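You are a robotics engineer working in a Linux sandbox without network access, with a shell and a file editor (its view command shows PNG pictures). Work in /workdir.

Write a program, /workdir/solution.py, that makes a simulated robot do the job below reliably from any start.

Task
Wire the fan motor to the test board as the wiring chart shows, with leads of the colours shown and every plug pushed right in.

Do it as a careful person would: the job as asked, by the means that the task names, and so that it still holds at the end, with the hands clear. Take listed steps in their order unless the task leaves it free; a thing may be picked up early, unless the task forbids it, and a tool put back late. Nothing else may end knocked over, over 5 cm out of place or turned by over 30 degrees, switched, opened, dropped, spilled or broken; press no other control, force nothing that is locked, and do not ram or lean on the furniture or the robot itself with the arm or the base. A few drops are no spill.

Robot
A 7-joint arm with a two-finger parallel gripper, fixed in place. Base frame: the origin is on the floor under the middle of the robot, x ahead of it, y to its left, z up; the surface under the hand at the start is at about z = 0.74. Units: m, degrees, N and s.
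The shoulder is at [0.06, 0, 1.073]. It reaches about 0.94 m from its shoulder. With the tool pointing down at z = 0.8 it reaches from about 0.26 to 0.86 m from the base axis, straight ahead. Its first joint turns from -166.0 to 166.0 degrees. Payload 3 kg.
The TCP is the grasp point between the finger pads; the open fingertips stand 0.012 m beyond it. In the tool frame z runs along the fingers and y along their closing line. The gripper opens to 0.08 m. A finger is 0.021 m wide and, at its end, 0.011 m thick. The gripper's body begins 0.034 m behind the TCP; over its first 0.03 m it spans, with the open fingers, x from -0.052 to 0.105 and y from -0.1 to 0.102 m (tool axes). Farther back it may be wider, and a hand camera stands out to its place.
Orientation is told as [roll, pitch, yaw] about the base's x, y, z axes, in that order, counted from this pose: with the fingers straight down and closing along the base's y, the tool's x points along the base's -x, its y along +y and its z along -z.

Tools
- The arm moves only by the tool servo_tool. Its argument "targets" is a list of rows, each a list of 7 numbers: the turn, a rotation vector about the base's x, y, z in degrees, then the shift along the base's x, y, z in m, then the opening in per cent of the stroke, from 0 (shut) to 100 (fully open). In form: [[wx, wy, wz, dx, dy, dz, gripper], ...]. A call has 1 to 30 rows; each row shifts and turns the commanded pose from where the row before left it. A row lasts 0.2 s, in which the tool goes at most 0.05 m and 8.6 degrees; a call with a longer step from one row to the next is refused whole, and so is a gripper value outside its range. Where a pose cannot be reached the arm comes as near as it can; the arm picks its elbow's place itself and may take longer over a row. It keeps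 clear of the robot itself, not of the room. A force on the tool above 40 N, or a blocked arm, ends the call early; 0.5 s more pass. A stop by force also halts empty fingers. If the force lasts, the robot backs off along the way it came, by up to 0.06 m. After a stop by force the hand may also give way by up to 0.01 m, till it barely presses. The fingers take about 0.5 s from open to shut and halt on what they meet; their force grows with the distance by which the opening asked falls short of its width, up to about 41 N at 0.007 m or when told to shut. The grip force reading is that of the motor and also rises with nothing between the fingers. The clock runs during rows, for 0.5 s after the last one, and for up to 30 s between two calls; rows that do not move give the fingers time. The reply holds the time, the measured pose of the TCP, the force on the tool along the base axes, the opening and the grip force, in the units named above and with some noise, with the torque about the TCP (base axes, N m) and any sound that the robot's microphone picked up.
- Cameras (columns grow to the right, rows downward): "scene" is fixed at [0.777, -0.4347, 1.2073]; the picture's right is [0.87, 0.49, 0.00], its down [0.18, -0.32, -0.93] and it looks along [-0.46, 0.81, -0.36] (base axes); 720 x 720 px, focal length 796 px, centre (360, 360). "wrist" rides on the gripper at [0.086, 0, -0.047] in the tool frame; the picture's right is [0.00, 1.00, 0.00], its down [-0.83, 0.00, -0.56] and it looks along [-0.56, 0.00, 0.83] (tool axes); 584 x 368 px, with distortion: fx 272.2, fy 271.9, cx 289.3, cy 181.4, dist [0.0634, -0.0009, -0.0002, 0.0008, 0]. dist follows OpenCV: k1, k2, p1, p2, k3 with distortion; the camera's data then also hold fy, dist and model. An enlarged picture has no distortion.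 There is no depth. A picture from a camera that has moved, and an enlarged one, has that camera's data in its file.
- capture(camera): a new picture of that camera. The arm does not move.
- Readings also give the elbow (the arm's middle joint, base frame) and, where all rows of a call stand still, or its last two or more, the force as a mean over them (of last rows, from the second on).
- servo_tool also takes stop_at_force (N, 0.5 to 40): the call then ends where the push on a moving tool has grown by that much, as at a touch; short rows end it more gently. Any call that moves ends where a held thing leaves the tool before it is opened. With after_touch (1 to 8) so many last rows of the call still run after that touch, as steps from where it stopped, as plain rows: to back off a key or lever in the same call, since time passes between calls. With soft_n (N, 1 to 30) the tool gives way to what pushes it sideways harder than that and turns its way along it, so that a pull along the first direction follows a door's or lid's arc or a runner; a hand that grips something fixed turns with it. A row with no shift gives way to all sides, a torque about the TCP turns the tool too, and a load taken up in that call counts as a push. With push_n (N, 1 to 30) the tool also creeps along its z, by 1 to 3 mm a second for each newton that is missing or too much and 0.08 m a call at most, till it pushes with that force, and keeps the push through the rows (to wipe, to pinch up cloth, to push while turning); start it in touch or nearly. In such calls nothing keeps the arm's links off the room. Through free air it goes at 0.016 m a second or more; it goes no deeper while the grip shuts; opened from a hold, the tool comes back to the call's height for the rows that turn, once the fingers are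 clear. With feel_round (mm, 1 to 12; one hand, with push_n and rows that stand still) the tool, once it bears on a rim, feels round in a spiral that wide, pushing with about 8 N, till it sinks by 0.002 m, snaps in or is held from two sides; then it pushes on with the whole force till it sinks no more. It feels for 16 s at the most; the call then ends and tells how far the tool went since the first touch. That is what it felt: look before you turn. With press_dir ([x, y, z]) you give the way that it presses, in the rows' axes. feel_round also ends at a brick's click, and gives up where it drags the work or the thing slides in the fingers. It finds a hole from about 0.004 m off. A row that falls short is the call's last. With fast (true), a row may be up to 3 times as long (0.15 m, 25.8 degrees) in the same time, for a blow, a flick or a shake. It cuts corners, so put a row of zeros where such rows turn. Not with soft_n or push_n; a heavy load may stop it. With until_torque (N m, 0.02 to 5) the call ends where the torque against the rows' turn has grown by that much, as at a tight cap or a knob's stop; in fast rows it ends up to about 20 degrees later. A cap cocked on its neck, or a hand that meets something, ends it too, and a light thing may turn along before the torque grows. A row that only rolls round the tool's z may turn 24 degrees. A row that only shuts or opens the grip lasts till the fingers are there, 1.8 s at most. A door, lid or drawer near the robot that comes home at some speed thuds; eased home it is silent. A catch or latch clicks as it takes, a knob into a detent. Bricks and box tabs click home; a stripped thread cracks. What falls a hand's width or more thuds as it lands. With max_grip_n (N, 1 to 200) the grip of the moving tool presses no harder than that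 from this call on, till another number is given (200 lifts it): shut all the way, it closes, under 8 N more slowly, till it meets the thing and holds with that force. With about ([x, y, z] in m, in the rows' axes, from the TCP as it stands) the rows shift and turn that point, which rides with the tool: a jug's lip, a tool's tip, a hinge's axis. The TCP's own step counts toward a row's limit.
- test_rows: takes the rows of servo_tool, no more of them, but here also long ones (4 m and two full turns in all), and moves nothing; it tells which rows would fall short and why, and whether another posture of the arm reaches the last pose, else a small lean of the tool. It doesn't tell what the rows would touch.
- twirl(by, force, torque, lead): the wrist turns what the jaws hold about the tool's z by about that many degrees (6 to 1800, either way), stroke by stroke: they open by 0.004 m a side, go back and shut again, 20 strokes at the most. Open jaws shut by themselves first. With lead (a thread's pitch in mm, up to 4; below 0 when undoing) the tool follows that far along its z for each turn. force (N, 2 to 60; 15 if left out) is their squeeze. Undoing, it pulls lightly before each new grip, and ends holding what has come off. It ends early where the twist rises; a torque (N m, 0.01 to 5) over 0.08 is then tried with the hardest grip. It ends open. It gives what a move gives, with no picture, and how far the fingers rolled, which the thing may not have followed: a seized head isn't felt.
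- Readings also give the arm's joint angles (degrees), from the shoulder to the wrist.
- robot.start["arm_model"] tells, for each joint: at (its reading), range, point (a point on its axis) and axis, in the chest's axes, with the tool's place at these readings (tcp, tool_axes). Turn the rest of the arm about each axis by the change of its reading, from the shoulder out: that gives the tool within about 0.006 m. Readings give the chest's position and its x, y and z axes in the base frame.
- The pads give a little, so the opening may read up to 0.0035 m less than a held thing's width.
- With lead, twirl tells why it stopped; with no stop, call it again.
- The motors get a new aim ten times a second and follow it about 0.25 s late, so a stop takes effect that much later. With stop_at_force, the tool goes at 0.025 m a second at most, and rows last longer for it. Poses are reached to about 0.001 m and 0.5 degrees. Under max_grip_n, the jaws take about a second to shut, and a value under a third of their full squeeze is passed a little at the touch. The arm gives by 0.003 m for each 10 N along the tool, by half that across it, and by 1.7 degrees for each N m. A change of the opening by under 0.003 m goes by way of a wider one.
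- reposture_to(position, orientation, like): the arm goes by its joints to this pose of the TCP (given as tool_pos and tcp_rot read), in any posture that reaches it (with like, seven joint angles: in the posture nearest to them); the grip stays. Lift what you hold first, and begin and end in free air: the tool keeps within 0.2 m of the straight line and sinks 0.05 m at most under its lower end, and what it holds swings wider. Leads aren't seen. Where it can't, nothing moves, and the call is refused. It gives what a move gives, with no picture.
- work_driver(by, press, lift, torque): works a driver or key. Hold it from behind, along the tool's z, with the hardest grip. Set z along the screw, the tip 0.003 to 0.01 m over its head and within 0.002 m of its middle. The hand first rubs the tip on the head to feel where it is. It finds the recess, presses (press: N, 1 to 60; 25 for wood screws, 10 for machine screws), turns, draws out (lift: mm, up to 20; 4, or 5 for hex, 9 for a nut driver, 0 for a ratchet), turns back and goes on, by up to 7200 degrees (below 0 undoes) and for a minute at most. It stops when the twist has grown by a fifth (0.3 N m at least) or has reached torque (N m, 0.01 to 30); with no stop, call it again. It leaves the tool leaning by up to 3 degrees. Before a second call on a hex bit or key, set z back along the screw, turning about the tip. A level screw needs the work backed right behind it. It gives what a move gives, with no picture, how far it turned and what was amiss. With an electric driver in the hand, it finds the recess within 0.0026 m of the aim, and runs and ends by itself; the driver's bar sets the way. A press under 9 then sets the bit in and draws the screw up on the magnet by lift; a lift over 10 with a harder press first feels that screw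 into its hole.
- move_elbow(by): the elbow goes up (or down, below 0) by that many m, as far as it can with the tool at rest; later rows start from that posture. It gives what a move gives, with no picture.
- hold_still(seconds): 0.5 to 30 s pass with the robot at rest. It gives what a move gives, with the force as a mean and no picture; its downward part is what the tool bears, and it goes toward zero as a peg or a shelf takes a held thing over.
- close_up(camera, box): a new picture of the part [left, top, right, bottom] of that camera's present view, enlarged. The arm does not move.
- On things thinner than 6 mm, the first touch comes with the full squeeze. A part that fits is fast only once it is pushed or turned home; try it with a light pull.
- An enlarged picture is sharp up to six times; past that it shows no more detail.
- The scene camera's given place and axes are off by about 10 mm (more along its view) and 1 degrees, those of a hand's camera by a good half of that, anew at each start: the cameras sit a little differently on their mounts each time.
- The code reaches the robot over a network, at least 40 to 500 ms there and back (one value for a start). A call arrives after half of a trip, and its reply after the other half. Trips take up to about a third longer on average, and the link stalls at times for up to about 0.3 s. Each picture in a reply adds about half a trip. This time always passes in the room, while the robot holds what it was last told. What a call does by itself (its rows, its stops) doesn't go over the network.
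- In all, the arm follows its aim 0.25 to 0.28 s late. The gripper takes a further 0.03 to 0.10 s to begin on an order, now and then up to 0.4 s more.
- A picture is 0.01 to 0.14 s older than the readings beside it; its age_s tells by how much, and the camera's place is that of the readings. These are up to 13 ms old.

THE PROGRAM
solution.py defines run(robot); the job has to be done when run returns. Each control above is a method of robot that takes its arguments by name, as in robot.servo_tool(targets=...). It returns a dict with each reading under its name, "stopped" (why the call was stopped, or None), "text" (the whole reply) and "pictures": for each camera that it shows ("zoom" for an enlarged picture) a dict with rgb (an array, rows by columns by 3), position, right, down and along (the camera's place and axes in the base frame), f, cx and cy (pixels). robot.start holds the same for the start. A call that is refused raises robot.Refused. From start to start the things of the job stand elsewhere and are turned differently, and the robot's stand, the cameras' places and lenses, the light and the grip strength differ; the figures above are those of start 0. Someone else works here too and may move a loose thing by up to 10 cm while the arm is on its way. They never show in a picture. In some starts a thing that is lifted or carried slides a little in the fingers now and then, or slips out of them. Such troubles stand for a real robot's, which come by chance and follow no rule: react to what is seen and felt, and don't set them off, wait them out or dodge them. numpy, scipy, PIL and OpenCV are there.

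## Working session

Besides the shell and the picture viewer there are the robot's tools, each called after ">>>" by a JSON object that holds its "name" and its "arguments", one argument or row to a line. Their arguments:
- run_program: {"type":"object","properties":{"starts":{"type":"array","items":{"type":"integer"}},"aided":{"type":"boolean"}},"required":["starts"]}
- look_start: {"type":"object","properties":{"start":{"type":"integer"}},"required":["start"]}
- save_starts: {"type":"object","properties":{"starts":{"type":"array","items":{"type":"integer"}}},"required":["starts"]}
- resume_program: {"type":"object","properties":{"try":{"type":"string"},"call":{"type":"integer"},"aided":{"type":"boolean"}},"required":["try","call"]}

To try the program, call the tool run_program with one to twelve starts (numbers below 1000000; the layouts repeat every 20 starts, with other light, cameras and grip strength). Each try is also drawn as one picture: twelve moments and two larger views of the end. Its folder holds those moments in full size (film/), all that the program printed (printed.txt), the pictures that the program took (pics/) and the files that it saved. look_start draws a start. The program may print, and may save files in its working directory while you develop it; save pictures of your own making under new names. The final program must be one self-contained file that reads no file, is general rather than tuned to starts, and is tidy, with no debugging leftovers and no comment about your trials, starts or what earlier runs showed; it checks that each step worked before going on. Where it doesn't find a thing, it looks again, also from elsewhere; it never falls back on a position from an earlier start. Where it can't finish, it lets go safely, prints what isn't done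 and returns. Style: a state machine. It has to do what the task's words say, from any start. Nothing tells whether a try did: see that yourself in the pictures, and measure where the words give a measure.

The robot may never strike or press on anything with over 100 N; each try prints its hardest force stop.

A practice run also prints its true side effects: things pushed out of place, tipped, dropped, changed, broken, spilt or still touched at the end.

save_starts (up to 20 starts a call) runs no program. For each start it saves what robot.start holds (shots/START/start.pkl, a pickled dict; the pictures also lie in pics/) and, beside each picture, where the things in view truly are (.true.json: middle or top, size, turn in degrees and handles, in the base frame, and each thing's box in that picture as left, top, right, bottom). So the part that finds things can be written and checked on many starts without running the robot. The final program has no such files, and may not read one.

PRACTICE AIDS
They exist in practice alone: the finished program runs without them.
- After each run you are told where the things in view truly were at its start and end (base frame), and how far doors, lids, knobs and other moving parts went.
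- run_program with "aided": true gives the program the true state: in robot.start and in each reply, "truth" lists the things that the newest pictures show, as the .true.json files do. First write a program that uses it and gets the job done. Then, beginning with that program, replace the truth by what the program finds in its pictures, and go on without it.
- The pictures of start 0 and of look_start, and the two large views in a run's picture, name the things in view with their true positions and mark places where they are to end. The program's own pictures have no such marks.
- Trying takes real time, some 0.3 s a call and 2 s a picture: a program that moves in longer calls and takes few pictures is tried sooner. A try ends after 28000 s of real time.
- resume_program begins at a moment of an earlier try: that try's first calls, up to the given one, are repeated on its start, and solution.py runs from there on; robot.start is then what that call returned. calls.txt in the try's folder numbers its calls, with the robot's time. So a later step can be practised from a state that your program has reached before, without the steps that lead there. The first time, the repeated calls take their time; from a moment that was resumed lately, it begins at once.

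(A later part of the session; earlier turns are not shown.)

>>> {"name": "run_program", "arguments": {
  "starts": [154,156,158,159,160,166,167,169]
}}

```text
start 154: the program ran to its end; ended at 1420 s after 824 calls; force stops 0; side effects: none; picture: runs/020_start154/film.png
truly, at the start (base frame, m): red test lead middle [0.195, 0.53, 0.742]; red plug middle [0.233, 0.657, 0.746], turned -25.0 degrees; red plug middle [0.269, 0.64, 0.746], turned -25.0 degrees; yellow test lead middle [0.26, 0.424, 0.744]; yellow plug middle [0.281, 0.556, 0.746], turned -21.0 degrees; yellow plug middle [0.333, 0.538, 0.746], turned -24.0 degrees; red test lead middle [0.306, 0.454, 0.743]; red plug middle [0.402, 0.545, 0.746], turned -58.0 degrees; red plug middle [0.425, 0.511, 0.746], turned -54.0 degrees; black test lead middle [0.361, 0.312, 0.742]; black plug middle [0.405, 0.429, 0.746], turned -36.0 degrees; black plug middle [0.447, 0.423, 0.746], turned -30.0 degrees; red test lead middle [0.379, 0.281, 0.743]; red plug middle [0.465, 0.381, 0.746], turned -43.0 degrees; red plug middle [0.489, 0.354, 0.746], turned -49.0 degrees; yellow test lead middle [0.434, 0.201, 0.742]
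truly, at the end (base frame, m): red test lead middle [0.268, 0.582, 0.762]; red plug middle [0.42, 0.592, 0.785], turned 135.0 degrees; red plug middle [0.315, 0.697, 0.785], turned -45.0 degrees; yellow test lead middle [0.516, 0.34, 0.774]; yellow plug middle [0.685, 0.327, 0.785], turned 135.0 degrees; yellow plug middle [0.524, 0.487, 0.785], turned 135.0 degrees; red test lead middle [0.346, 0.494, 0.761]; red plug middle [0.472, 0.54, 0.785], turned -45.0 degrees; red plug middle [0.394, 0.618, 0.785], turned -45.0 degrees; black test lead middle [0.462, 0.377, 0.756]; black plug middle [0.498, 0.514, 0.785], turned -45.0 degrees; black plug middle [0.606, 0.405, 0.785], turned -45.0 degrees; red test lead middle [0.266, 0.568, 0.756]; red plug middle [0.341, 0.671, 0.785], turned -45.0 degrees; red plug middle [0.367, 0.644, 0.785], turned -45.0 degrees; yellow test lead middle [0.516, 0.348, 0.764]

start 156: the program ran to its end; ended at 1578 s after 883 calls; force stops 0; side effects: none; picture: runs/020_start156/film.png
truly, at the start (base frame, m): red test lead middle [0.204, 0.576, 0.742]; red plug middle [0.266, 0.694, 0.746], turned -37.0 degrees; red plug middle [0.298, 0.67, 0.746], turned -37.0 degrees; yellow test lead middle [0.27, 0.487, 0.742]; yellow plug middle [0.319, 0.61, 0.746], turned -27.0 degrees; yellow plug middle [0.354, 0.59, 0.746], turned -30.0 degrees; red test lead middle [0.362, 0.474, 0.742]; red plug middle [0.438, 0.583, 0.746], turned -41.0 degrees; red plug middle [0.467, 0.554, 0.746], turned -51.0 degrees; black test lead middle [0.417, 0.433, 0.742]; black plug middle [0.496, 0.54, 0.746], turned -45.0 degrees; black plug middle [0.524, 0.512, 0.746], turned -45.0 degrees; red test lead middle [0.447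, 0.328, 0.742]; red plug middle [0.518, 0.439, 0.746], turned -40.0 degrees; red plug middle [0.549, 0.413, 0.746], turned -40.0 degrees; yellow test lead middle [0.432, 0.234, 0.741]
truly, at the end (base frame, m): red test lead middle [0.319, 0.591, 0.765]; red plug middle [0.455, 0.627, 0.785], turned 135.0 degrees; red plug middle [0.35, 0.732, 0.785], turned -45.0 degrees; yellow test lead middle [0.567, 0.36, 0.761]; yellow plug middle [0.72, 0.362, 0.785], turned 135.0 degrees; yellow plug middle [0.56, 0.523, 0.785], turned -45.0 degrees; red test lead middle [0.375, 0.533, 0.757]; red plug middle [0.429, 0.654, 0.785], turned -45.0 degrees; red plug middle [0.507, 0.575, 0.785], turned -45.0 degrees; black test lead middle [0.495, 0.416, 0.758]; black plug middle [0.534, 0.549, 0.785], turned -45.0 degrees; black plug middle [0.642, 0.441, 0.785], turned -45.0 degrees; red test lead middle [0.516, 0.433, 0.765]; red plug middle [0.668, 0.415, 0.785], turned -44.0 degrees; red plug middle [0.481, 0.601, 0.785], turned 136.0 degrees; yellow test lead middle [0.557, 0.359, 0.759]

start 158: the program ran to its end; ended at 1904 s after 1045 calls; force stops 0; side effects: none; picture: runs/020_start158/film.png
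truly, at the start (base frame, m): red test lead middle [0.194, 0.45, 0.742]; red plug middle [0.287, 0.545, 0.746], turned -53.0 degrees; red plug middle [0.311, 0.513, 0.746], turned -53.0 degrees; yellow test lead middle [0.278, 0.421, 0.742]; yellow plug middle [0.379, 0.507, 0.746], turned -58.0 degrees; yellow plug middle [0.4, 0.473, 0.746], turned -58.0 degrees; red test lead middle [0.316, 0.321, 0.744]; red plug middle [0.4, 0.424, 0.746], turned -51.0 degrees; red plug middle [0.427, 0.393, 0.746], turned -46.0 degrees; black test lead middle [0.372, 0.326, 0.743]; black plug middle [0.494, 0.385, 0.746], turned -73.0 degrees; black plug middle [0.501, 0.345, 0.746], turned -70.0 degrees; red test lead middle [0.466, 0.181, 0.742]; red plug middle [0.527, 0.299, 0.746], turned -36.0 degrees; red plug middle [0.56, 0.275, 0.746], turned -36.0 degrees; yellow test lead middle [0.52, 0.118, 0.743]
truly, at the end (base frame, m): red test lead middle [0.292, 0.482, 0.755]; red plug middle [0.403, 0.538, 0.785], turned -46.0 degrees; red plug middle [0.377, 0.565, 0.785], turned -45.0 degrees; yellow test lead middle [0.555, 0.214, 0.755]; yellow plug middle [0.586, 0.355, 0.785], turned -45.0 degrees; yellow plug middle [0.694, 0.247, 0.785], turned -45.0 degrees; red test lead middle [0.382, 0.384, 0.758]; red plug middle [0.429, 0.512, 0.785], turned -45.0 degrees; red plug middle [0.507, 0.434, 0.785], turned -45.0 degrees; black test lead middle [0.505, 0.345, 0.769]; black plug middle [0.642, 0.299, 0.785], turned -45.0 degrees; black plug middle [0.533, 0.408, 0.785], turned 134.0 degrees; red test lead middle [0.501, 0.292, 0.756]; red plug middle [0.481, 0.46, 0.785], turned -45.0 degrees; red plug middle [0.668, 0.273, 0.785], turned -45.0 degrees; yellow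 test lead middle [0.559, 0.237, 0.768]

start 159: the program ran to its end; ended at 1523 s after 885 calls; force stops 0; side effects: none; picture: runs/020_start159/film.png
truly, at the start (base frame, m): red test lead middle [0.113, 0.48, 0.742]; red plug middle [0.204, 0.577, 0.746], turned -51.0 degrees; red plug middle [0.228, 0.546, 0.746], turned -52.0 degrees; yellow test lead middle [0.153, 0.41, 0.742]; yellow plug middle [0.243, 0.508, 0.746], turned -51.0 degrees; yellow plug middle [0.268, 0.477, 0.746], turned -51.0 degrees; red test lead middle [0.243, 0.372, 0.742]; red plug middle [0.33, 0.472, 0.746], turned -50.0 degrees; red plug middle [0.356, 0.441, 0.746], turned -50.0 degrees; black test lead middle [0.257, 0.285, 0.742]; black plug middle [0.348, 0.382, 0.746], turned -52.0 degrees; black plug middle [0.373, 0.35, 0.746], turned -52.0 degrees; red test lead middle [0.329, 0.21, 0.742]; red plug middle [0.407, 0.322, 0.746], turned -42.0 degrees; red plug middle [0.43, 0.291, 0.746], turned -47.0 degrees; yellow test lead middle [0.337, 0.168, 0.743]
truly, at the end (base frame, m): red test lead middle [0.211, 0.488, 0.756]; red plug middle [0.271, 0.6, 0.785], turned -45.0 degrees; red plug middle [0.297, 0.574, 0.785], turned -45.0 degrees; yellow test lead middle [0.449, 0.257, 0.763]; yellow plug middle [0.454, 0.417, 0.785], turned -58.0 degrees; yellow plug middle [0.614, 0.256, 0.785], turned -45.0 degrees; red test lead middle [0.276, 0.421, 0.755]; red plug middle [0.323, 0.547, 0.785], turned -45.0 degrees; red plug middle [0.401, 0.469, 0.785], turned -45.0 degrees; black test lead middle [0.395, 0.308, 0.759]; black plug middle [0.536, 0.335, 0.785], turned -45.0 degrees; black plug middle [0.428, 0.443, 0.785], turned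 135.0 degrees; red test lead middle [0.207, 0.492, 0.766]; red plug middle [0.349, 0.521, 0.785], turned -45.0 degrees; red plug middle [0.244, 0.626, 0.785], turned 135.0 degrees; yellow test lead middle [0.449, 0.248, 0.758]

start 160: the program ran to its end; ended at 1562 s after 854 calls; force stops 0; side effects: none; picture: runs/020_start160/film.png
truly, at the start (base frame, m): red test lead middle [0.235, 0.388, 0.743]; red plug middle [0.251, 0.514, 0.746], turned -23.0 degrees; red plug middle [0.294, 0.512, 0.746], turned -20.0 degrees; yellow test lead middle [0.254, 0.372, 0.743]; yellow plug middle [0.333, 0.48, 0.746], turned -45.0 degrees; yellow plug middle [0.359, 0.451, 0.746], turned -44.0 degrees; red test lead middle [0.329, 0.288, 0.742]; red plug middle [0.381, 0.41, 0.746], turned -32.0 degrees; red plug middle [0.415, 0.389, 0.746], turned -32.0 degrees; black test lead middle [0.336, 0.199, 0.742]; black plug middle [0.399, 0.316, 0.746], turned -37.0 degrees; black plug middle [0.431, 0.292, 0.746], turned -37.0 degrees; red test lead middle [0.447, 0.137, 0.744]; red plug middle [0.489, 0.261, 0.746], turned -32.0 degrees; red plug middle [0.527, 0.246, 0.746], turned -32.0 degrees; yellow test lead middle [0.431, 0.093, 0.743]
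truly, at the end (base frame, m): red test lead middle [0.258, 0.435, 0.767]; red plug middle [0.341, 0.529, 0.785], turned 135.0 degrees; red plug middle [0.367, 0.503, 0.785], turned -45.0 degrees; yellow test lead middle [0.529, 0.187, 0.757]; yellow plug middle [0.685, 0.186, 0.785], turned 135.0 degrees; yellow plug middle [0.524, 0.346, 0.785], turned -45.0 degrees; red test lead middle [0.343, 0.354, 0.755]; red plug middle [0.393, 0.477, 0.785], turned -45.0 degrees; red plug middle [0.472, 0.399, 0.785], turned -45.0 degrees; black test lead middle [0.468, 0.228, 0.759]; black plug middle [0.498, 0.372, 0.785], turned -45.0 degrees; black plug middle [0.606, 0.264, 0.785], turned -45.0 degrees; red test lead middle [0.278, 0.451, 0.758]; red plug middle [0.42, 0.451, 0.785], turned 135.0 degrees; red plug middle [0.315, 0.555, 0.785], turned 135.0 degrees; yellow test lead middle [0.524, 0.179, 0.757]

start 166: the program ran to its end; ended at 3465 s after 1760 calls; force stops 1, the hardest at 40 N; side effects: none; picture: runs/020_start166/film.png
truly, at the start (base frame, m): red test lead middle [0.238, 0.35, 0.742]; red plug middle [0.299, 0.468, 0.746], turned -36.0 degrees; red plug middle [0.331, 0.444, 0.746], turned -36.0 degrees; yellow test lead middle [0.312, 0.336, 0.742]; yellow plug middle [0.391, 0.442, 0.746], turned -45.0 degrees; yellow plug middle [0.419, 0.414, 0.746], turned -45.0 degrees; red test lead middle [0.407, 0.262, 0.742]; red plug middle [0.445, 0.389, 0.746], turned -25.0 degrees; red plug middle [0.482, 0.372, 0.746], turned -29.0 degrees; black test lead middle [0.453, 0.199, 0.744]; black plug middle [0.513, 0.31, 0.746], turned 160.0 degrees; black plug middle [0.545, 0.295, 0.746], turned 137.0 degrees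; red test lead middle [0.449, 0.164, 0.742]; red plug middle [0.543, 0.257, 0.746], turned -54.0 degrees; red plug middle [0.566, 0.225, 0.746], turned -54.0 degrees; yellow test lead middle [0.522, 0.061, 0.742]
truly, at the end (base frame, m): red test lead middle [0.352, 0.417, 0.756]; red plug middle [0.412, 0.529, 0.785], turned -45.0 degrees; red plug middle [0.438, 0.503, 0.785], turned -45.0 degrees; yellow test lead middle [0.639, 0.23, 0.796]; yellow plug middle [0.595, 0.346, 0.785], turned 126.0 degrees; yellow plug middle [0.756, 0.186, 0.785], turned -45.0 degrees; red test lead middle [0.522, 0.214, 0.779]; red plug middle [0.453, 0.143, 0.746], turned 169.0 degrees; red plug middle [0.689, 0.244, 0.802], turned 179.0 degrees; black test lead middle [0.534, 0.261, 0.771]; black plug middle [0.677, 0.264, 0.785], turned -47.0 degrees; black plug middle [0.569, 0.372, 0.785], turned -45.0 degrees; red test lead middle [0.422, 0.352, 0.761]; red plug middle [0.543, 0.398, 0.785], turned 136.0 degrees; red plug middle [0.464, 0.477, 0.785], turned -45.0 degrees; yellow test lead middle [0.589, 0.181, 0.755]
Not done: the red lead from socket 6 to socket 12.

start 167: the program ran to its end; ended at 1433 s after 770 calls; force stops 0; side effects: none; picture: runs/020_start167/film.png
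truly, at the start (base frame, m): red test lead middle [0.189, 0.433, 0.742]; red plug middle [0.277, 0.533, 0.746], turned -50.0 degrees; red plug middle [0.302, 0.502, 0.746], turned -50.0 degrees; yellow test lead middle [0.264, 0.351, 0.742]; yellow plug middle [0.323, 0.47, 0.746], turned -35.0 degrees; yellow plug middle [0.356, 0.447, 0.746], turned -35.0 degrees; red test lead middle [0.273, 0.277, 0.742]; red plug middle [0.347, 0.386, 0.746], turned -43.0 degrees; red plug middle [0.377, 0.359, 0.746], turned -43.0 degrees; black test lead middle [0.359, 0.208, 0.742]; black plug middle [0.418, 0.327, 0.746], turned -35.0 degrees; black plug middle [0.451, 0.304, 0.746], turned -35.0 degrees; red test lead middle [0.455, 0.18, 0.742]; red plug middle [0.519, 0.296, 0.746], turned -38.0 degrees; red plug middle [0.55, 0.271, 0.746], turned -38.0 degrees; yellow test lead middle [0.43, 0.095, 0.743]
truly, at the end (base frame, m): red test lead middle [0.281, 0.417, 0.756]; red plug middle [0.341, 0.529, 0.785], turned -45.0 degrees; red plug middle [0.367, 0.503, 0.785], turned -45.0 degrees; yellow test lead middle [0.531, 0.184, 0.757]; yellow plug middle [0.685, 0.185, 0.785], turned 135.0 degrees; yellow plug middle [0.524, 0.346, 0.785], turned -45.0 degrees; red test lead middle [0.463, 0.255, 0.761]; red plug middle [0.446, 0.425, 0.785], turned -45.0 degrees; red plug middle [0.632, 0.238, 0.785], turned -45.0 degrees; black test lead middle [0.467, 0.231, 0.757]; black plug middle [0.498, 0.372, 0.785], turned -45.0 degrees; black plug middle [0.606, 0.264, 0.785], turned -46.0 degrees; red test lead middle [0.282, 0.413, 0.76]; red plug middle [0.315, 0.555, 0.785], turned -46.0 degrees; red plug middle [0.42, 0.451, 0.785], turned -45.0 degrees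; yellow test lead middle [0.512, 0.187, 0.757]

start 169: the program ran to its end; ended at 1329 s after 780 calls; force stops 0; side effects: none; picture: runs/020_start169/film.png
truly, at the start (base frame, m): red test lead middle [0.259, 0.241, 0.742]; red plug middle [0.329, 0.353, 0.746], turned -41.0 degrees; red plug middle [0.36, 0.327, 0.746], turned -41.0 degrees; yellow test lead middle [0.276, 0.35, 0.742]; yellow plug middle [0.322, 0.474, 0.746], turned -28.0 degrees; yellow plug middle [0.357, 0.455, 0.746], turned -29.0 degrees; red test lead middle [0.365, 0.258, 0.742]; red plug middle [0.411, 0.383, 0.746], turned -29.0 degrees; red plug middle [0.446, 0.364, 0.746], turned -29.0 degrees; black test lead middle [0.418, 0.153, 0.743]; black plug middle [0.464, 0.282, 0.746], turned -26.0 degrees; black plug middle [0.491, 0.257, 0.746], turned -26.0 degrees; red test lead middle [0.456, 0.14, 0.743]; red plug middle [0.539, 0.236, 0.746], turned -47.0 degrees; red plug middle [0.57, 0.215, 0.746], turned -51.0 degrees; yellow test lead middle [0.404, 0.069, 0.743]
truly, at the end (base frame, m): red test lead middle [0.385, 0.421, 0.773]; red plug middle [0.376, 0.494, 0.785], turned -45.0 degrees; red plug middle [0.403, 0.468, 0.785], turned -45.0 degrees; yellow test lead middle [0.561, 0.139, 0.766]; yellow plug middle [0.694, 0.176, 0.785], turned 135.0 degrees; yellow plug middle [0.586, 0.285, 0.785], turned -45.0 degrees; red test lead middle [0.392, 0.318, 0.754]; red plug middle [0.507, 0.363, 0.785], turned -45.0 degrees; red plug middle [0.429, 0.441, 0.785], turned -45.0 degrees; black test lead middle [0.497, 0.203, 0.767]; black plug middle [0.642, 0.229, 0.785], turned -45.0 degrees; black plug middle [0.534, 0.337, 0.785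], turned 135.0 degrees; red test lead middle [0.501, 0.217, 0.775]; red plug middle [0.481, 0.389, 0.785], turned -45.0 degrees; red plug middle [0.668, 0.202, 0.785], turned -45.0 degrees; yellow test lead middle [0.574, 0.151, 0.76]
```

```bash
cd /workdir && ls runs | tail -30 && cp -r src dev/src_020 && wc -l src/*.py && python3 dev/sm.py -b runs/020* | grep -E '####|\||END|aside' | sed 's/ends \[[^]]*\]//; s/entry \[[^]]*\]//' | cut -c1-220 | head -150
```

```text
017_start133
017_start134
017_start135
017_start136
017_start137
017_start138
017_start139
017_start148
018_start141
018_start142
018_start143
018_start153
018_start155
018_start157
019_start144
019_start145
019_start146
019_start147
019_start149
019_start150
019_start151
019_start152
020_start154
020_start156
020_start158
020_start159
020_start160
020_start166
020_start167
020_start169
  341 src/10_base.py
  175 src/20_board.py
   67 src/25_chart.py
  186 src/30_plugs.py
   63 src/40_cables.py
  203 src/50_grips.py
   54 src/60_order.py
  421 src/70_job.py
 1510 total
##### runs/020_start154 == 159 withdraw t=1416 real=1464 16
119  red [-86 -9 6] yaw 21 -> (1, 5) cost 3.84 gap 0.016 [0 -6 24] [-183.2 -50.3 13.6]  lay aside 3.66
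END 14 1r0.0(0.0) 2r0.8(-0.3) 3r0.8(-0.5) 4r0.8(-1.3) 5r0.5(-1.5) 6r0.6(-1.0) 7r0.7(-1.0) 8b0.4(-0.5) 9y0.7(-0.7) 10y0.7(-0.4) 11b0.5(0.6) 12r0.8(-0.9) 13y0.7(-0.7) 14y0.6(-3.5)
##### runs/020_start156 == 171 withdraw t=1572 real=1475 19
100  red [-98 -366 6] yaw 5 -> (6, 12) cost 0.88 gap 0.024 [0 -6 5] [-102.1 -366.5 17.2]  | not down round the lead.
123  red [-102 -326 6] yaw 5 -> (6, 12) cost 1.71 gap 0.017 [0 -6 5] [-106.1 -326.3 17.2]  | not down round the lead.
127  red [-98 -366 6] yaw 5 -> (6, 12) cost 2.81 gap 0.020 [0 -6 5] [-102.1 -366.4 17.2]  plug in 1.6 | not down round the lead.
131  red [-103 -320 6] yaw 11 -> (6, 12) cost 3.18 gap 0.016 [0 -6 9] [-144.3 -327.9 13.6]  lay aside 3.18
END 14 1r0.8(-0.3) 2r0.8(-0.7) 3r0.7(-0.8) 4r0.7(-0.6) 5r0.7(-0.2) 6r0.7(-0.1) 7r0.8(-0.1) 8b0.3(-1.2) 9y0.7(-0.2) 10y0.7(-0.6) 11b0.4(-1.1) 12r0.7(-0.2) 13y0.7(-0.3) 14y0.5(-0.3)
##### runs/020_start158 == 191 withdraw t=1898 real=1929 21
5  black [-80 -278 6] yaw -25 -> (8, 11) cost 0.01 gap 0.024 [0 -6 -25] [-83.4 -276.7 14 ]   land 11 [-116. -280.    6.] 7 d-4.1  F d-0.4 | did not go home in socket 11.
34  red [-96 -218 6] yaw 23 -> (4, 7) cost 0.00 gap 0.024 [0 -6 23] [-99.1 -219.4 14 ]  | slipped from the fingers.
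69  red [-178 -107 6] yaw -21 -> (1, 5) cost 2.64 gap 0.017 [0 -6 -21] [-181 -105.7 17.2]  | not down round the lead.    B5(-194,-110,6;-29)
111  black [-128 -266 6] yaw 174 -> (8, 11) cost 2.88 gap 0.024 [0 -6 -6] [-128.5 -265.8 14 ]  lay aside 2.5  B8(-149,-304,6;126)
117  black [-150 -304 6] yaw 127 -> (8, 11) cost 2.80 gap 0.024 [0 0 -53] [-149.7 -304.3 13.3]  lay aside 2.5  B8(-159,-431,8;69)
151  red [-113 -204 6] yaw 33 -> (4, 7) cost 4.20 gap 0.016 [0 -6 33] [-236.7 -295 13.6]  lay aside 4.02 | UNWIND [-55. -12.  94. 158.  30.  25. -33.] [  9. -42.  20. 150.  1
END 14 1r0.7(-0.0) 2r0.7(-1.1) 3r0.8(-0.9) 4r0.7(-1.2) 5r0.7(-1.0) 6r0.7(-0.7) 7r0.8(-0.7) 8b0.2(0.4) 9y0.7(-0.6) 10y0.7(-0.7) 11b0.4(-0.6) 12r0.6(-0.7) 13y0.7(-0.7) 14y0.4(-0.1)
##### runs/020_start159 == 175 withdraw t=1517 real=1540 19
100  yellow [-98 -82 6] yaw -6 -> (9, 14) cost 2.16 gap 0.017 [0 -6 -6] [-102 -81.5 17.2]  | did not close on what they should.
105  yellow [-98 -81 6] yaw -5 -> (9, 14) cost 2.98 gap 0.017 [0 -6 -5] [-101.4 -80.4 17.2]  plug in 1.6 | did not close on what they should.
110  yellow [-145 -417 6] yaw -24 -> (10, 13) cost 3.19 gap 0.016 [0 -6 -21] [-183.8 -400.6 13.6]  lay aside 3.18
135  yellow [-98 -78 6] yaw -4 -> (9, 14) cost 3.37 gap 0.016 [0 -6 -7] [-155.4 -73.6 13.6]  lay aside 3.3
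END 14 1r0.8(0.2) 2r0.7(-0.8) 3r0.8(-1.3) 4r0.8(-0.4) 5r0.7(-0.4) 6r0.8(-0.5) 7r0.8(-0.7) 8b0.4(0.5) 9y0.7(-0.7) 10y0.8(-0.6) 11b0.4(-1.5) 12r0.7(-0.6) 13y0.8(-0.4) 14y0.5(0.0)
##### runs/020_start160 == 165 withdraw t=1556 real=1568 17
81  red [-88 -536 6] yaw -17 -> (6, 12) cost 0.29 gap 0.024 [0 -6 -17] [-91.7 -535.5 14 ]  | UNWIND [ 64. -20. -49. 106. -10.  77. -29.] [ 11. -36.  -5. 117.     land 12 [-136. -310.    6.] 9 d-4.8 d-1.0S    B6(-139,-330
100  red [-77 -386 8] yaw 14 -> (1, 5) cost 2.94 gap 0.024 [0 -11 14] [-68.5 -383.4 17.8]  lay aside 2.7
125  red [-119 -35 6] yaw 19 -> (2, 3) cost 4.71 gap 0.009 [0 -6 31] [-241.9 -91.8 13.6]  lay aside 3.9 | UNWIND [-17. -18.  82. 164.  46.  26. -23.] [ 29. -40.  21. 149.  1  SHORT
END 14 1r0.7(0.0) 2r0.8(-0.5) 3r0.8(-0.9) 4r0.7(-0.7) 5r0.7(-0.6) 6r0.8(-0.2) 7r0.8(-0.4) 8b0.3(0.6) 9y0.7(-0.4) 10y0.7(-0.5) 11b0.4(0.0) 12r0.7(-0.4) 13y0.7(-0.2) 14y0.4(0.1)
##### runs/020_start166 == 291 withdraw t=3462 real=3148 40
43  red [-63 -490 6] yaw 8 -> (1, 5) cost 0.00 gap 0.024 [0 -6 8] [-66.3 -490.9 14 ]   land 5 [-142.  -14.    6.] 8  F d1.4S d1.4S | UNWIND [-89. -37. 134. 117.  43.  38. -27.] [ 24. -41.  22. 149.  1    B1(-148,-10,6;46
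100  black [-82 -296 6] yaw 27 -> (8, 11) cost 4.65 gap 0.016 [0 -6 41] [-242.3 -388.8 13.6]  lay aside 4.26
106  black [-228 -424 6] yaw 68 -> (8, 11) cost 1.93 gap 0.020 [0 -6 68] [-228.9 -427.1 17.2]  | UNWIND [ 80. -22. -54. 104. -14.  77. -18.] [ 27. -36.  -9. 117.  -  land 11 [-110. -292.    6.] 5 d-4.4 d1.0S  B8(-159,-29
116  black [-159 -293 6] yaw 155 -> (8, 11) cost 3.21 gap 0.016 [0 -6 -30] [-122.9 -310.2 13.6]  lay aside 3.18  B8(-107,-325,6;97)
122  black [-108 -326 6] yaw 98 -> (8, 11) cost 4.07 gap 0.031 [0 -11 -66] [-108.6 -324.1 14.8]  lay aside 2.5  B8(-158,-332,6;106)
128  black [-158 -332 6] yaw 107 -> (8, 11) cost 3.77 gap 0.016 [0 -6 52] [-149.7 -430 13.6]  lay aside 3.66  SHORT  B8(-148,-488,6;48)
143  yellow [-90 -84 6] yaw 0 -> (9, 14) cost 3.10 gap 0.017 [0 -6 0] [-93.9 -83.6 17.2]  | did not close on what they should.
148  yellow [-90 -80 6] yaw 0 -> (9, 14) cost 3.09 gap 0.017 [0 -6 0] [-93.4 -80.1 17.2]  plug in 1.6 | did not close on what they should.
153  yellow [-89 -124 6] yaw -1 -> (9, 14) cost 3.70 gap 0.024 [0 -6 -1] [-92.5 -123.8 14 ]  | did not close on what they should.
158  yellow [-90 -76 6] yaw 2 -> (9, 14) cost 3.57 gap 0.016 [0 -6 3] [-164.2 -78.2 13.6]  lay aside 3.42
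174  yellow [-136 -379 6] yaw -34 -> (9, 14) cost 4.10 gap 0.024 [0 -6 -34] [-138.7 -376.8 17.2]  | did not close on what they should.  B14(-136,-380,6;-36)
179  yellow [-137 -381 6] yaw -36 -> (9, 14) cost 5.30 gap 0.019 [0 -6 -61] [-210.3 -288.3 13.6]  lay aside 3.7800000000  B14(-122,-208,11;6)
185  yellow [-122 -208 11] yaw 6 -> (9, 14) cost 3.68 gap 0.017 [0 2 6] [-129.6 -209 19.3]  plug in 0.7  F d1.3S d1.4S  P14 0.1  P13 0.1 | HARD 2: the force on the tool passed its limit at 40 N (the reading | heard pop  
209  red [-11 -439 46] yaw -14 -> (6, 12) cost 4.35 gap 0.016 [0 -6 -41] [-103.6 -371.8 23.8]  lay aside 3.78000000000    B12(-12,-438,49;-19)
215  red [-12 -438 49] yaw -20 -> (6, 12) cost 4.40 gap 0.016 [0 -6 -29] [-167.6 -330.2 13.6]  lay aside 4.38  B12(-12,-437,49;-18)
221  red [-13 -185 45] yaw 0 -> (6, 12) cost 0.70 gap 0.024 [0 -6 0] [-21.3 -185 53 ]  plug in 0.7 | heard pop | the lead caught on something.
229  red [-137 -160 6] yaw -27 -> (6, 12) cost 3.27 gap 0.017 [0 -6 -27] [-140.6 -158.4 17.2]  | the lead caught on something.
236  red [-113 -185 6] yaw -40 -> (6, 12) cost 0.23 gap 0.024 [0 -6 -40] [-115.3 -182.4 14 ]  | the lead caught on something.
243  red [-111 -234 7] yaw -77 -> (6, 12) cost 1.91 gap 0.023 [0 -12 -69] [-111.8 -229.8 15.4]  | the lead caught on something.
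250  red [-111 -169 6] yaw -49 -> (6, 12) cost 0.54 gap 0.027 [0 -6 -41] [-113.4 -166.4 14 ]  | the lead caught on something.
257  red [-146 -220 8] yaw -63 -> (6, 12) cost 1.44 gap 0.027 [0 -13 -71] [-147.4 -216 16.8]  | the lead caught on something. | UNWIND [-29.  22.  50. 140. -35.  26.   7.] [  7. -41.  17. 150.  1
264  red [-204 -302 6] yaw -63 -> (6, 12) cost 2.19 gap 0.017 [0 -6 -63] [-205.7 -299.1 17.2]  | not down round the lead.
268  red [-219 -294 6] yaw -42 -> (6, 12) cost 2.16 gap 0.017 [0 -6 -42] [-221.3 -291.6 17.2]  | not down round the lead.
272  red [-234 -293 6] yaw -26 -> (6, 12) cost 1.64 gap 0.017 [0 -6 -26] [-237.8 -290.9 17.2]  | not down round the lead.
276  red [-246 -295 6] yaw -15 -> (6, 12) cost 0.97 gap 0.020 [0 -6 -15] [-248.8 -294.1 14 ]  | not down round the lead.
280  red [-254 -303 6] yaw 4 -> (6, 12) cost 1.30 gap 0.024 [0 -6 4] [-257.2 -303.2 14 ]  | not down round the lead.
284  red [-259 -316 6] yaw 19 -> (6, 12) cost 1.51 gap 0.024 [0 -6 19] [-262.3 -317.2 14 ]  | not down round the lead. | UNWIND [ 16.  13.  56. 128.  -2.  62.  29.] [ 85. -33.  -7. 145. -1
288  red [-259 -329 6] yaw 28 -> (6, 12) cost 1.30 gap 0.024 [0 -6 28] [-261.9 -330.7 14 ]  | not down round the lead.
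END 12 1r0.8(0.4) 2r0.8(-0.3) 3r0.8(-0.2) 4r0.7(-0.4) 5r0.7(-0.3) 7r0.8(-0.1) 8b0.5(-0.6) 9y0.7(-0.4) 10y0.7(-0.1) 11b0.5(0.2) 13y0.7(-0.3) 14y0.6(-0.0) | Not done: the red lead from socket 6 to socket 12.
##### runs/020_start167 == 153 withdraw t=1427 real=1377 15
END 14 1r0.7(0.5) 2r0.7(-0.7) 3r0.8(-0.7) 4r0.8(-0.2) 5r0.8(-0.1) 6r0.7(-0.2) 7r0.8(-0.4) 8b0.5(0.7) 9y0.7(-0.9) 10y0.8(-0.7) 11b0.5(-0.9) 12r0.7(-0.3) 13y0.5(-1.1) 14y0.5(-0.5)
##### runs/020_start169 == 153 withdraw t=1324 real=1347 15
END 14 1r0.8(0.0) 2r0.4(-1.4) 3r0.0(0.0) 4r0.7(-0.6) 5r0.7(-0.6) 6r0.7(-0.6) 7r0.7(-0.5) 8b0.1(0.9) 9y0.6(-1.3) 10y0.7(-0.6) 11b0.5(-1.6) 12r0.6(-0.9) 13y0.0(0.0) 14y0.5(0.1)
```

```bash
cd /workdir && cat src/70_job.py
```

```text
# ---------------------------------------------------------------- the job

class Job:
    """A state machine: each state is a method that returns the next one, or raises Trouble."""

    MOST_SETBACKS = 45
    REST = np.array([-0.16, -0.26, 0.40]), attitude(0, 0)

    def __init__(self, robot):
        self.arm = Arm(robot)
        self.eye = Eye(self.arm)
        self.sockets, self.wires, self.standing, self.views = {}, [], np.zeros((0, 3)), []
        self.seated, self.free_ends, self.loose, self.tried, self.unpressed = {}, {}, [], [], []
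        self.wire = self.socket = self.plug = self.grip = self.held = self.laid = None
        self.fallback, self.setbacks = self.find_board, 0

    def run(self):
        state = self.find_board
        while state:
            try:
                state = state()
            except (Trouble, self.arm.robot.Refused) as trouble:
                print(f"Setback: {trouble}.")
                self.setbacks += 1
                state = self.recover if self.setbacks <= self.MOST_SETBACKS + 2 else self.report

    # ---- getting to know the place

    def find_board(self):
        self.sockets = measure_board(self.arm, self.eye)
        return self.read_chart

    def read_chart(self):
        """Read the chart from one place after another, till two readings agree."""
        self.fallback, readings = self.read_chart, []
        for x, y in itertools.product((-0.24, -0.30), (-0.18, -0.25, -0.11)):
            wires = read_wires(self.look_from(x, y, 0.36, -50, (92, 50, 492, 300) if x > -0.27 else FRAME))
            if wires and wires in readings:
                self.wires = wires
                return self.find_neighbours
            readings.append(wires)
        raise Trouble("the chart could not be read")

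    def find_neighbours(self):
        """Measure the things that stand to the left and right of the leads."""
        self.fallback = self.survey
        for y in (0.01, -0.60):
            pair = [self.look_from(-0.21, y + aside, 0.26, 12) for aside in (0.0, 0.05)]
            self.standing = np.vstack([self.standing, standing_points(*pair)])
        return self.survey

    def survey(self):
        """See that the seated plugs are still in, and find the loose ones; look again if one is missing."""
        self.views, missing = [], ()
        for sweep in range(2):
            self.views += self.look_along_bench(self.setbacks + sweep)
            self.check_seated()
            wanted = collections.Counter(wire.colour for wire in self.wires for n in wire.ends if n not in self.seated)
            found = find_plugs(self.views, self.seated.values(), self.loose, missing)
            missing = wanted - collections.Counter(plug.colour for plug in found if plug.score > 0.5)
            if not missing:
                break
        if not wanted:
            return self.press_again if self.unpressed else self.withdraw
        strangers = self.unclaimed()
        self.loose = [plug for colour, count in wanted.items()
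                      for plug in [plug for plug in found if plug.colour == colour][:count]]
        for socket, expected in self.free_ends.items():
            plugs = [plug for plug in self.unclaimed() if plug.colour == expected.colour]
            self.free_ends[socket] = other_end(self.cable_views(), self.seated[self.partner(socket)], expected,
                                               plugs, strangers, not missing[expected.colour]) or expected
        return self.choose

    # ---- taking hold

    def choose(self):
        """Pick the next plug, its wire and the grip. A begun lead comes first; at worst it is begun anew."""
        moves = [(0.0, plug, self.wire_at(socket)) for socket, plug in self.free_ends.items() if plug in self.loose]
        moves += [(5.5, self.seated[self.partner(socket)], self.wire_at(socket)) for socket in self.free_ends]
        begun = {plug.colour for plug in self.free_ends.values()}
        wires = [wire for wire in self.wires if not set(wire.ends) & set(self.seated)]
        moves += [(10.0 + cost + 3 * ramp(-plug.score, -0.6, -0.3), plug, wire) for cost, plug, wire in
                  rank_moves(likely_leads(self.unclaimed()), wires, self.sockets) if plug.colour not in begun]
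        least, grip_for = np.inf, functools.cache(self.best_grip)
        for cost, plug, wire in sorted(moves, key=lambda move: move[0]):
            if cost < least and cost + grip_for(plug).cost < least:
                least, self.plug, self.wire, self.grip = cost + grip_for(plug).cost, plug, wire, grip_for(plug)
        if least == np.inf:
            raise Trouble("no plug that is still wanted was seen within reach")
        return self.approach

    def approach(self):
        """Stand over the plug and see that it is still there, unless it has now been found there twice."""
        hold, entry = self.grip.hold, self.grip.entry
        first_try = all(np.linalg.norm(point - hold.point) > 0.012 for point in self.tried)
        self.tried.append(hold.point)
        self.arm.move(moved(entry, max(0.105 - entry[0][2], 0.04) * UP), gap=STROKE, rest=2)
        if np.linalg.norm((self.arm.pose[0] - entry[0])[:2]) > 0.012:
            raise Trouble("the hand did not get over the plug")
        if first_try and self.plug.is_gone([self.eye.look()], -0.024, -0.002):
            raise Trouble("the plug is no longer where it was")
        return self.reach

    def reach(self):
        """Come down between the cables with the fingers shut, open them over the hold, and go down round it."""
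        arm, grip = self.arm, self.grip
        arm.move(moved(grip.entry, max(0.078 - grip.entry[0][2], 0.015) * UP), gap=0.0, rest=2)
        arm.creep(arm.allowing_lag(grip.entry), 5.0)
        if arm.pose[0][2] > grip.entry[0][2] + 0.005:
            raise Trouble("the hand met something on its way down")
        over = moved(grip.pose, grip.pose[1][:, 2] * (grip.entry[0][2] - grip.pose[0][2]) / grip.pose[1][2, 2])
        if np.linalg.norm((over[0] - arm.pose[0])[:2]) > 0.003:
            arm.creep(arm.allowing_lag(over), 6.0)
        arm.move(gap=grip.gap, rest=1)
        if np.linalg.norm(arm.force) > 7.0:
            raise Trouble("the fingers have no room to open")
        for _ in range(2):
            error = (over[0] - arm.pose[0]) * (1, 1, 0)
            if np.linalg.norm(error) > 0.0012:
                arm.move(moved(arm.aim, 0.7 * error.clip(-0.005, 0.005)), rest=1)
        arm.creep(arm.allowing_lag(grip.pose), 4.0, step=0.0022 if grip.hold.radius == PLUG_RADIUS else 0.0011)
        if arm.pose[0][2] > pose_over(grip.hold.point, grip.pose[1], max(grip.hold.point[2] - 0.0005, 0.004))[0][2]:
            raise Trouble("the fingers did not get down round the lead")
        return self.take

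    def take(self):
        """Close the fingers and note how the plug lies in them, or before them. Squeeze hard only off the bench."""
        arm, hold = self.arm, self.grip.hold
        if arm.force[2] > 2.0:
            arm.move(moved(arm.aim, 0.0003 * (arm.force[2] - 1.0) * UP), rest=1)
        for force in (GENTLE_GRIP, FIRM_GRIP):
            arm.squeeze(force)
            if not (0.0102 < arm.opening < 0.0129 if hold.radius == PLUG_RADIUS else arm.opening > SHUT):
                arm.move(gap=self.grip.gap, rest=1)
                raise Trouble("the fingers did not close on what they should")
        position, axes = arm.pose
        middle, axis = (self.plug.middle - position) @ axes * (1, 0, 1), unit(self.plug.axis @ axes * (1, 0, 1))
        if hold.radius == CABLE_RADIUS:
            axis = unit(middle * (1, 0, 0))
            middle = axis * np.linalg.norm(self.plug.middle - position)
        self.held = Plug(self.plug.colour, middle + axis * BODY_LENGTH / 2, axis)
        self.draw_back()
        self.draw(moved(arm.aim, 0.02 * UP))
        arm.squeeze()
        if self.plug in self.seated.values():
            return self.unplug
        if hold.purpose == "lay aside":
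            self.setbacks += 1
            return self.put_down
        return self.carry if set(self.wire.ends) & set(self.seated) else self.lift

    def unplug(self):
        """Begin a lead anew: lifting it will bring up its other plug, wherever that lies."""
        self.socket, = set(self.wire.ends) & set(self.seated)
        del self.seated[self.socket], self.free_ends[self.partner(self.socket)]
        self.setbacks += 1
        return self.lift

    # ---- bringing a plug to its socket

    def lift(self):
        """Draw the whole lead up till it hangs free. The pin dips, so that cables slide off it; if need be the tail."""
        (x, y, _), axes = self.arm.aim
        x, yaw = min(x, -0.10), bearing(-axes[:, 0])

        def way(*stations):
            return [(np.array([x, y, z]), attitude(share * yaw, pitch)) for x, z, share, pitch in stations]

        self.check_hold()
        if not self.draw(*way((x, 0.12, 1.0, 28), (x, 0.32, 0.5, 28))):
            self.check_hold()
            self.tow(*way((-0.09, 0.12, 1.0, -26), (-0.09, 0.24, 0.5, -26), (-0.17, 0.27, 0.3, 48)))
        self.tow(*way((-0.17, HANGING + 0.04, 0.0, -12)))
        self.arm.unwind(HANGING + 0.1)
        return self.lay

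    def lay(self):
        """Lower the hanging lead so that its other plug lies down on a clear spot, pointing at the board."""
        arm, views = self.arm, []
        middle = np.mean([self.sockets[n][0][1] for n in self.wire.ends])
        for aside in np.array([0.05, -0.05]) * np.sign(arm.aim[0][1] - middle):
            arm.glide((np.array([-0.19, middle + aside, HANGING + 0.06]), attitude(0, 10)))
            views.append(self.eye.look((132, 0, 452, 200)))
        self.check_hold()
        self.socket, self.laid = landing(views, self.wire, self.sockets)
        touch = self.laid.at(-0.02) * (1, 1, 0) + (0.042, 0.0, HANGING), attitude(0, -6)
        arm.glide(moved(touch, 0.05 * UP))
        over = self.pose_for_nose(-PIN_LENGTH - 0.013, 0.028)
        far = moved(touch, -0.12 * self.laid.axis - 0.14 * UP)
        arm.move(touch, far, between(far, over, 0.75), step=0.02)
        self.tow(over)
        return self.insert

    def carry(self):
        """Bring a lead's second plug over to its socket: the farther, the higher, to keep the cable off the others."""
        (x, y, _), axes = self.arm.aim
        self.socket, = set(self.wire.ends) - set(self.seated)
        over = self.pose_for_nose(-PIN_LENGTH - 0.013, 0.028)
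        height = over[0][2] + min(0.02 + 0.5 * abs(over[0][1] - y), 0.13)
        x = min(x, -0.10)
        self.check_hold()
        self.tow((np.array([x, y, height]), axes), (np.array([x, over[0][1], height]), over[1]), over)
        return self.insert

    def insert(self):
        """Set the pin before its socket and push it in gently. If it meets the rim, feel for the hole."""
        arm = self.arm
        for depth in (-0.014, -0.009):
            arm.creep(self.pose_for_nose(depth - PIN_LENGTH), 6.0)
            self.check_hold()
        if arm.distance_to(self.pose_for_nose(-0.009 - PIN_LENGTH)) > 0.008:
            raise Trouble(f"the plug did not get to socket {self.socket}")
        arm.creep(arm.allowing_lag(self.pose_for_nose(-0.004 - PIN_LENGTH)), 6.0)
        arm.snapped = False
        arm.move(arm.allowing_lag(self.pose_for_nose(0.003)), step=0.005, stop_at_force=7.0)
        self.check_hold()
        if self.depth() < -0.011:
            arm.feel_round(self.inward())
        if self.depth() < -0.015 and not arm.snapped:
            raise Trouble(f"the pin did not find the hole of socket {self.socket}")
        return self.push_home

    def push_home(self):
        """Push till the plug snaps home. Failing that, feel round once more, then take it farther back."""
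        arm = self.arm
        for remedy in (self.feel_again, self.grip_farther_back, None):
            self.check_hold()
            arm.move(arm.pose, rest=1)
            arm.move(moved(arm.aim, 0.02 * self.inward()), step=0.002, stop_at_force=21.0)
            if arm.snapped:
                return self.release
            if remedy:
                remedy()
        raise Trouble(f"the plug did not go home in socket {self.socket}")

    def release(self):
        self.seated[self.socket], self.held = Plug(self.plug.colour, self.sockets[self.socket][0], self.inward()), None
        if not self.free_ends.pop(self.socket, None):
            self.free_ends[self.partner(self.socket)] = self.laid
        self.loose = [plug for plug in self.loose if plug is not self.plug]
        self.unpressed = sorted(self.seated)
        self.leave_socket()
        return self.survey

    # ---- mending and ending

    def recover(self):
        """Put down what is held, ease the hand out from among the leads, and take a new look."""
        arm = self.arm
        if self.held and arm.opening > SHUT:
            return self.put_down
        self.held = None
        for height in (0.06, 0.11):
            arm.give_way()
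            arm.creep(moved(arm.aim, max(height - arm.aim[0][2], 0.0) * UP), 6.0)
        return self.fallback if self.setbacks <= self.MOST_SETBACKS else self.withdraw

    def put_down(self):
        """Lay the held plug on a free part of the bench, pointing at the board as far as the wrist allows."""
        arm, held = self.arm, self.held
        self.draw_back()
        position, axes = arm.pose
        yaw = np.clip(bearing(-axes[:, 0]) - bearing(axes @ held.axis), -90, 150)
        axes = attitude(yaw, np.clip(-np.degrees(np.arctan2(held.axis[2], abs(held.axis[0]))), -16, 16))
        ahead = axes @ held.middle * (1, 1, 0)
        anchor = next((self.seated[n].nose for n in self.wire.ends if n in self.seated), position)
        clutter = cable_points(self.views, np.array([-0.135, position[1], 0.0]), 0.14)
        place = free_place(pose_over(position * (1, 1, 0), axes, 0.002), ahead, clutter, self.relief(self.plug), anchor)
        height = np.clip(position[2], 0.07, 0.12) + 0.8 * np.linalg.norm(ahead)
        if not self.draw(moved(arm.aim, (height - position[2]) * UP),
                         moved(place, (height - place[0][2]) * UP + ahead / 3)):
            place = pose_over(arm.pose[0] * (1, 1, 0), arm.pose[1], 0.002)
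        arm.creep(moved(place, 0.03 * UP), 4.0, step=0.015)
        arm.creep(place, 4.0, step=0.003)
        arm.move(gap=0.024, rest=1)
        for socket, plug in self.free_ends.items():
            if plug is self.plug:
                self.free_ends[socket] = Plug(plug.colour, arm.pose[0] + axes @ held.nose, axes @ held.axis)
        self.loose, self.held = [plug for plug in self.loose if plug is not self.plug], None
        return self.recover

    def press_again(self):
        """A tug on a cable can draw a plug out a little, so push each one home once more."""
        arm = self.arm
        place, yaw = self.sockets[self.unpressed.pop()]
        grip = place - 0.022 * heading(yaw) + 0.008 * UP, attitude(yaw, -6)
        arm.move(moved(grip, 0.045 * UP), gap=0.022, rest=2)
        arm.creep(arm.allowing_lag(moved(grip, 0.022 * UP)), 4.0)
        if arm.creep(arm.allowing_lag(grip), 4.0):
            arm.squeeze(GENTLE_GRIP)
            arm.squeeze()
            if self.holding():
                arm.move(moved(arm.aim, 0.016 * heading(yaw)), step=0.002, stop_at_force=21.0)
        self.leave_socket()
        return self.press_again if self.unpressed else self.survey

    def withdraw(self):
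        self.rise(0.2)
        if self.sockets:
            self.arm.move(self.REST, gap=STROKE)
        return self.report

    def report(self):
        if not self.wires:
            print("Not done: no lead is plugged in, since the board or the chart could not be made out.")
        for colour, ends in self.wires:
            if not set(ends) <= set(self.seated):
                print(f"Not done: the {colour} lead from socket {ends[0]} to socket {ends[1]}.")

    # ---- small steps

    def rise(self, height):
        if self.arm.aim[0][2] < height:
            self.arm.move(moved(self.arm.aim, (height - self.arm.aim[0][2]) * UP))

    def look_from(self, x, y, height, pitch, box=FRAME):
        self.rise(0.11)
        self.arm.move(pose_for_camera((x, y, height), attitude(0, pitch)), gap=STROKE, rest=3)
        return self.eye.look(box)

    def look_along_bench(self, variant):
        """Views from a zigzag of places over the leads; the next variant takes the opposite corners."""
        stations = [((-0.16, y, 0.26, 14), (-0.28, y, 0.27, 19))[(k + variant) % 2]
                    for k, y in enumerate(np.linspace(-0.60, 0.06, 7))]
        self.rise(0.11)
        self.arm.unwind(0.38)
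        views = [self.look_from(*station) for station in stations[::1 if self.arm.pose[0][1] < -0.27 else -1]]
        discount_tape(views)
        return views

    def draw(self, *poses):
        """Draw a lead through some poses, gently enough not to pull a plug out. False if it catches."""
        return all(self.arm.creep(pose, 4.0, step=0.015, most=5.5) and self.arm.opening > SHUT for pose in poses)

    def tow(self, *poses):
        free = self.draw(*poses)
        self.check_hold()
        if not free:
            raise Trouble("the lead caught on something")

    def draw_back(self):
        """If the held plug may be in a socket, draw it straight back till its pin is free."""
        if self.holding() and self.arm.pose[0][0] > -0.045 and self.arm.pose[0][2] > SOCKET_HEIGHT:
            self.arm.creep(moved(self.arm.pose, (-0.047 - self.arm.pose[0][0], 0, 0)), 25.0)

    def feel_again(self):
        self.arm.move(self.arm.pose, rest=1)
        self.arm.feel_round(self.inward())

    def grip_farther_back(self):
        if self.depth() > -0.011:
            self.arm.move(self.arm.pose, rest=1)
            self.arm.move(gap=0.02, rest=1)
            sink = self.sockets[self.socket][0][2] + 0.008 - self.arm.pose[0][2]
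            self.arm.move(moved(self.arm.aim, sink * UP - 0.006 * self.inward()), step=0.003, rest=1)
            self.arm.squeeze(GENTLE_GRIP)
            self.arm.squeeze()

    def leave_socket(self):
        self.arm.move(self.arm.pose, step=0.003, rest=2)
        self.arm.move(gap=0.022, rest=1)
        self.arm.move(moved(self.arm.aim, (-0.004, 0, 0.0)), moved(self.arm.aim, (-0.012, 0, 0.05)))

    # ---- checks and measures

    def check_seated(self):
        for socket, plug in list(self.seated.items()):
            if plug.is_gone(self.views, -0.036, -0.012):
                print(f"The plug has come out of socket {socket}.")
                del self.seated[socket]
                if not self.free_ends.pop(self.partner(socket), None):
                    self.free_ends[socket] = plug

    def check_hold(self):
        if not self.holding():
            raise Trouble("the plug slipped from the fingers")

    def holding(self):
        return 0.009 < self.arm.opening < 0.0128

    def best_grip(self, plug):
        """The cheapest grip on a plug's lead; a place that was tried before costs more."""
        relief, views, best = self.relief(plug), self.cable_views(), Grip(np.inf, *[None] * 4)
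        for hold in itertools.islice(holds(plug, views), None if plug in self.loose else 2):
            tries = sum(np.linalg.norm(point - hold.point) < 0.008 for point in self.tried)
            hold = hold._replace(cost=hold.cost + 1.6 * tries)
            if hold.cost < best.cost:
                best = plan_grip(hold, relief, cable_points(views, hold.point, 0.056), best)
        return best

    def cable_views(self):
        return [view.without([*self.loose, *self.seated.values()]) for view in self.views]

    def relief(self, besides):
        return Relief(self.sockets, self.standing, set(self.seated.values()) - {besides}, set(self.loose) - {besides})

    def unclaimed(self):
        return [plug for plug in self.loose if plug not in self.free_ends.values()]

    def wire_at(self, socket):
        return next(wire for wire in self.wires if socket in wire.ends)

    def partner(self, socket):
        return sum(self.wire_at(socket).ends) - socket

    def inward(self):
        return heading(self.sockets[self.socket][1])

    def pose_for_nose(self, depth, raised=0.0):
        """The hand's pose that sets the held plug square to its socket, with its nose this far in."""
        place, yaw = self.sockets[self.socket]
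        axes = attitude(yaw, -np.degrees(np.arctan2(self.held.axis[2], -self.held.axis[0])))
        return place + depth * self.inward() + raised * UP - axes @ self.held.nose, axes

    def depth(self):
        position, axes = self.arm.pose
        return (position + axes @ self.held.nose - self.sockets[self.socket][0]) @ self.inward()


def run(robot):
    Job(robot).run()
```

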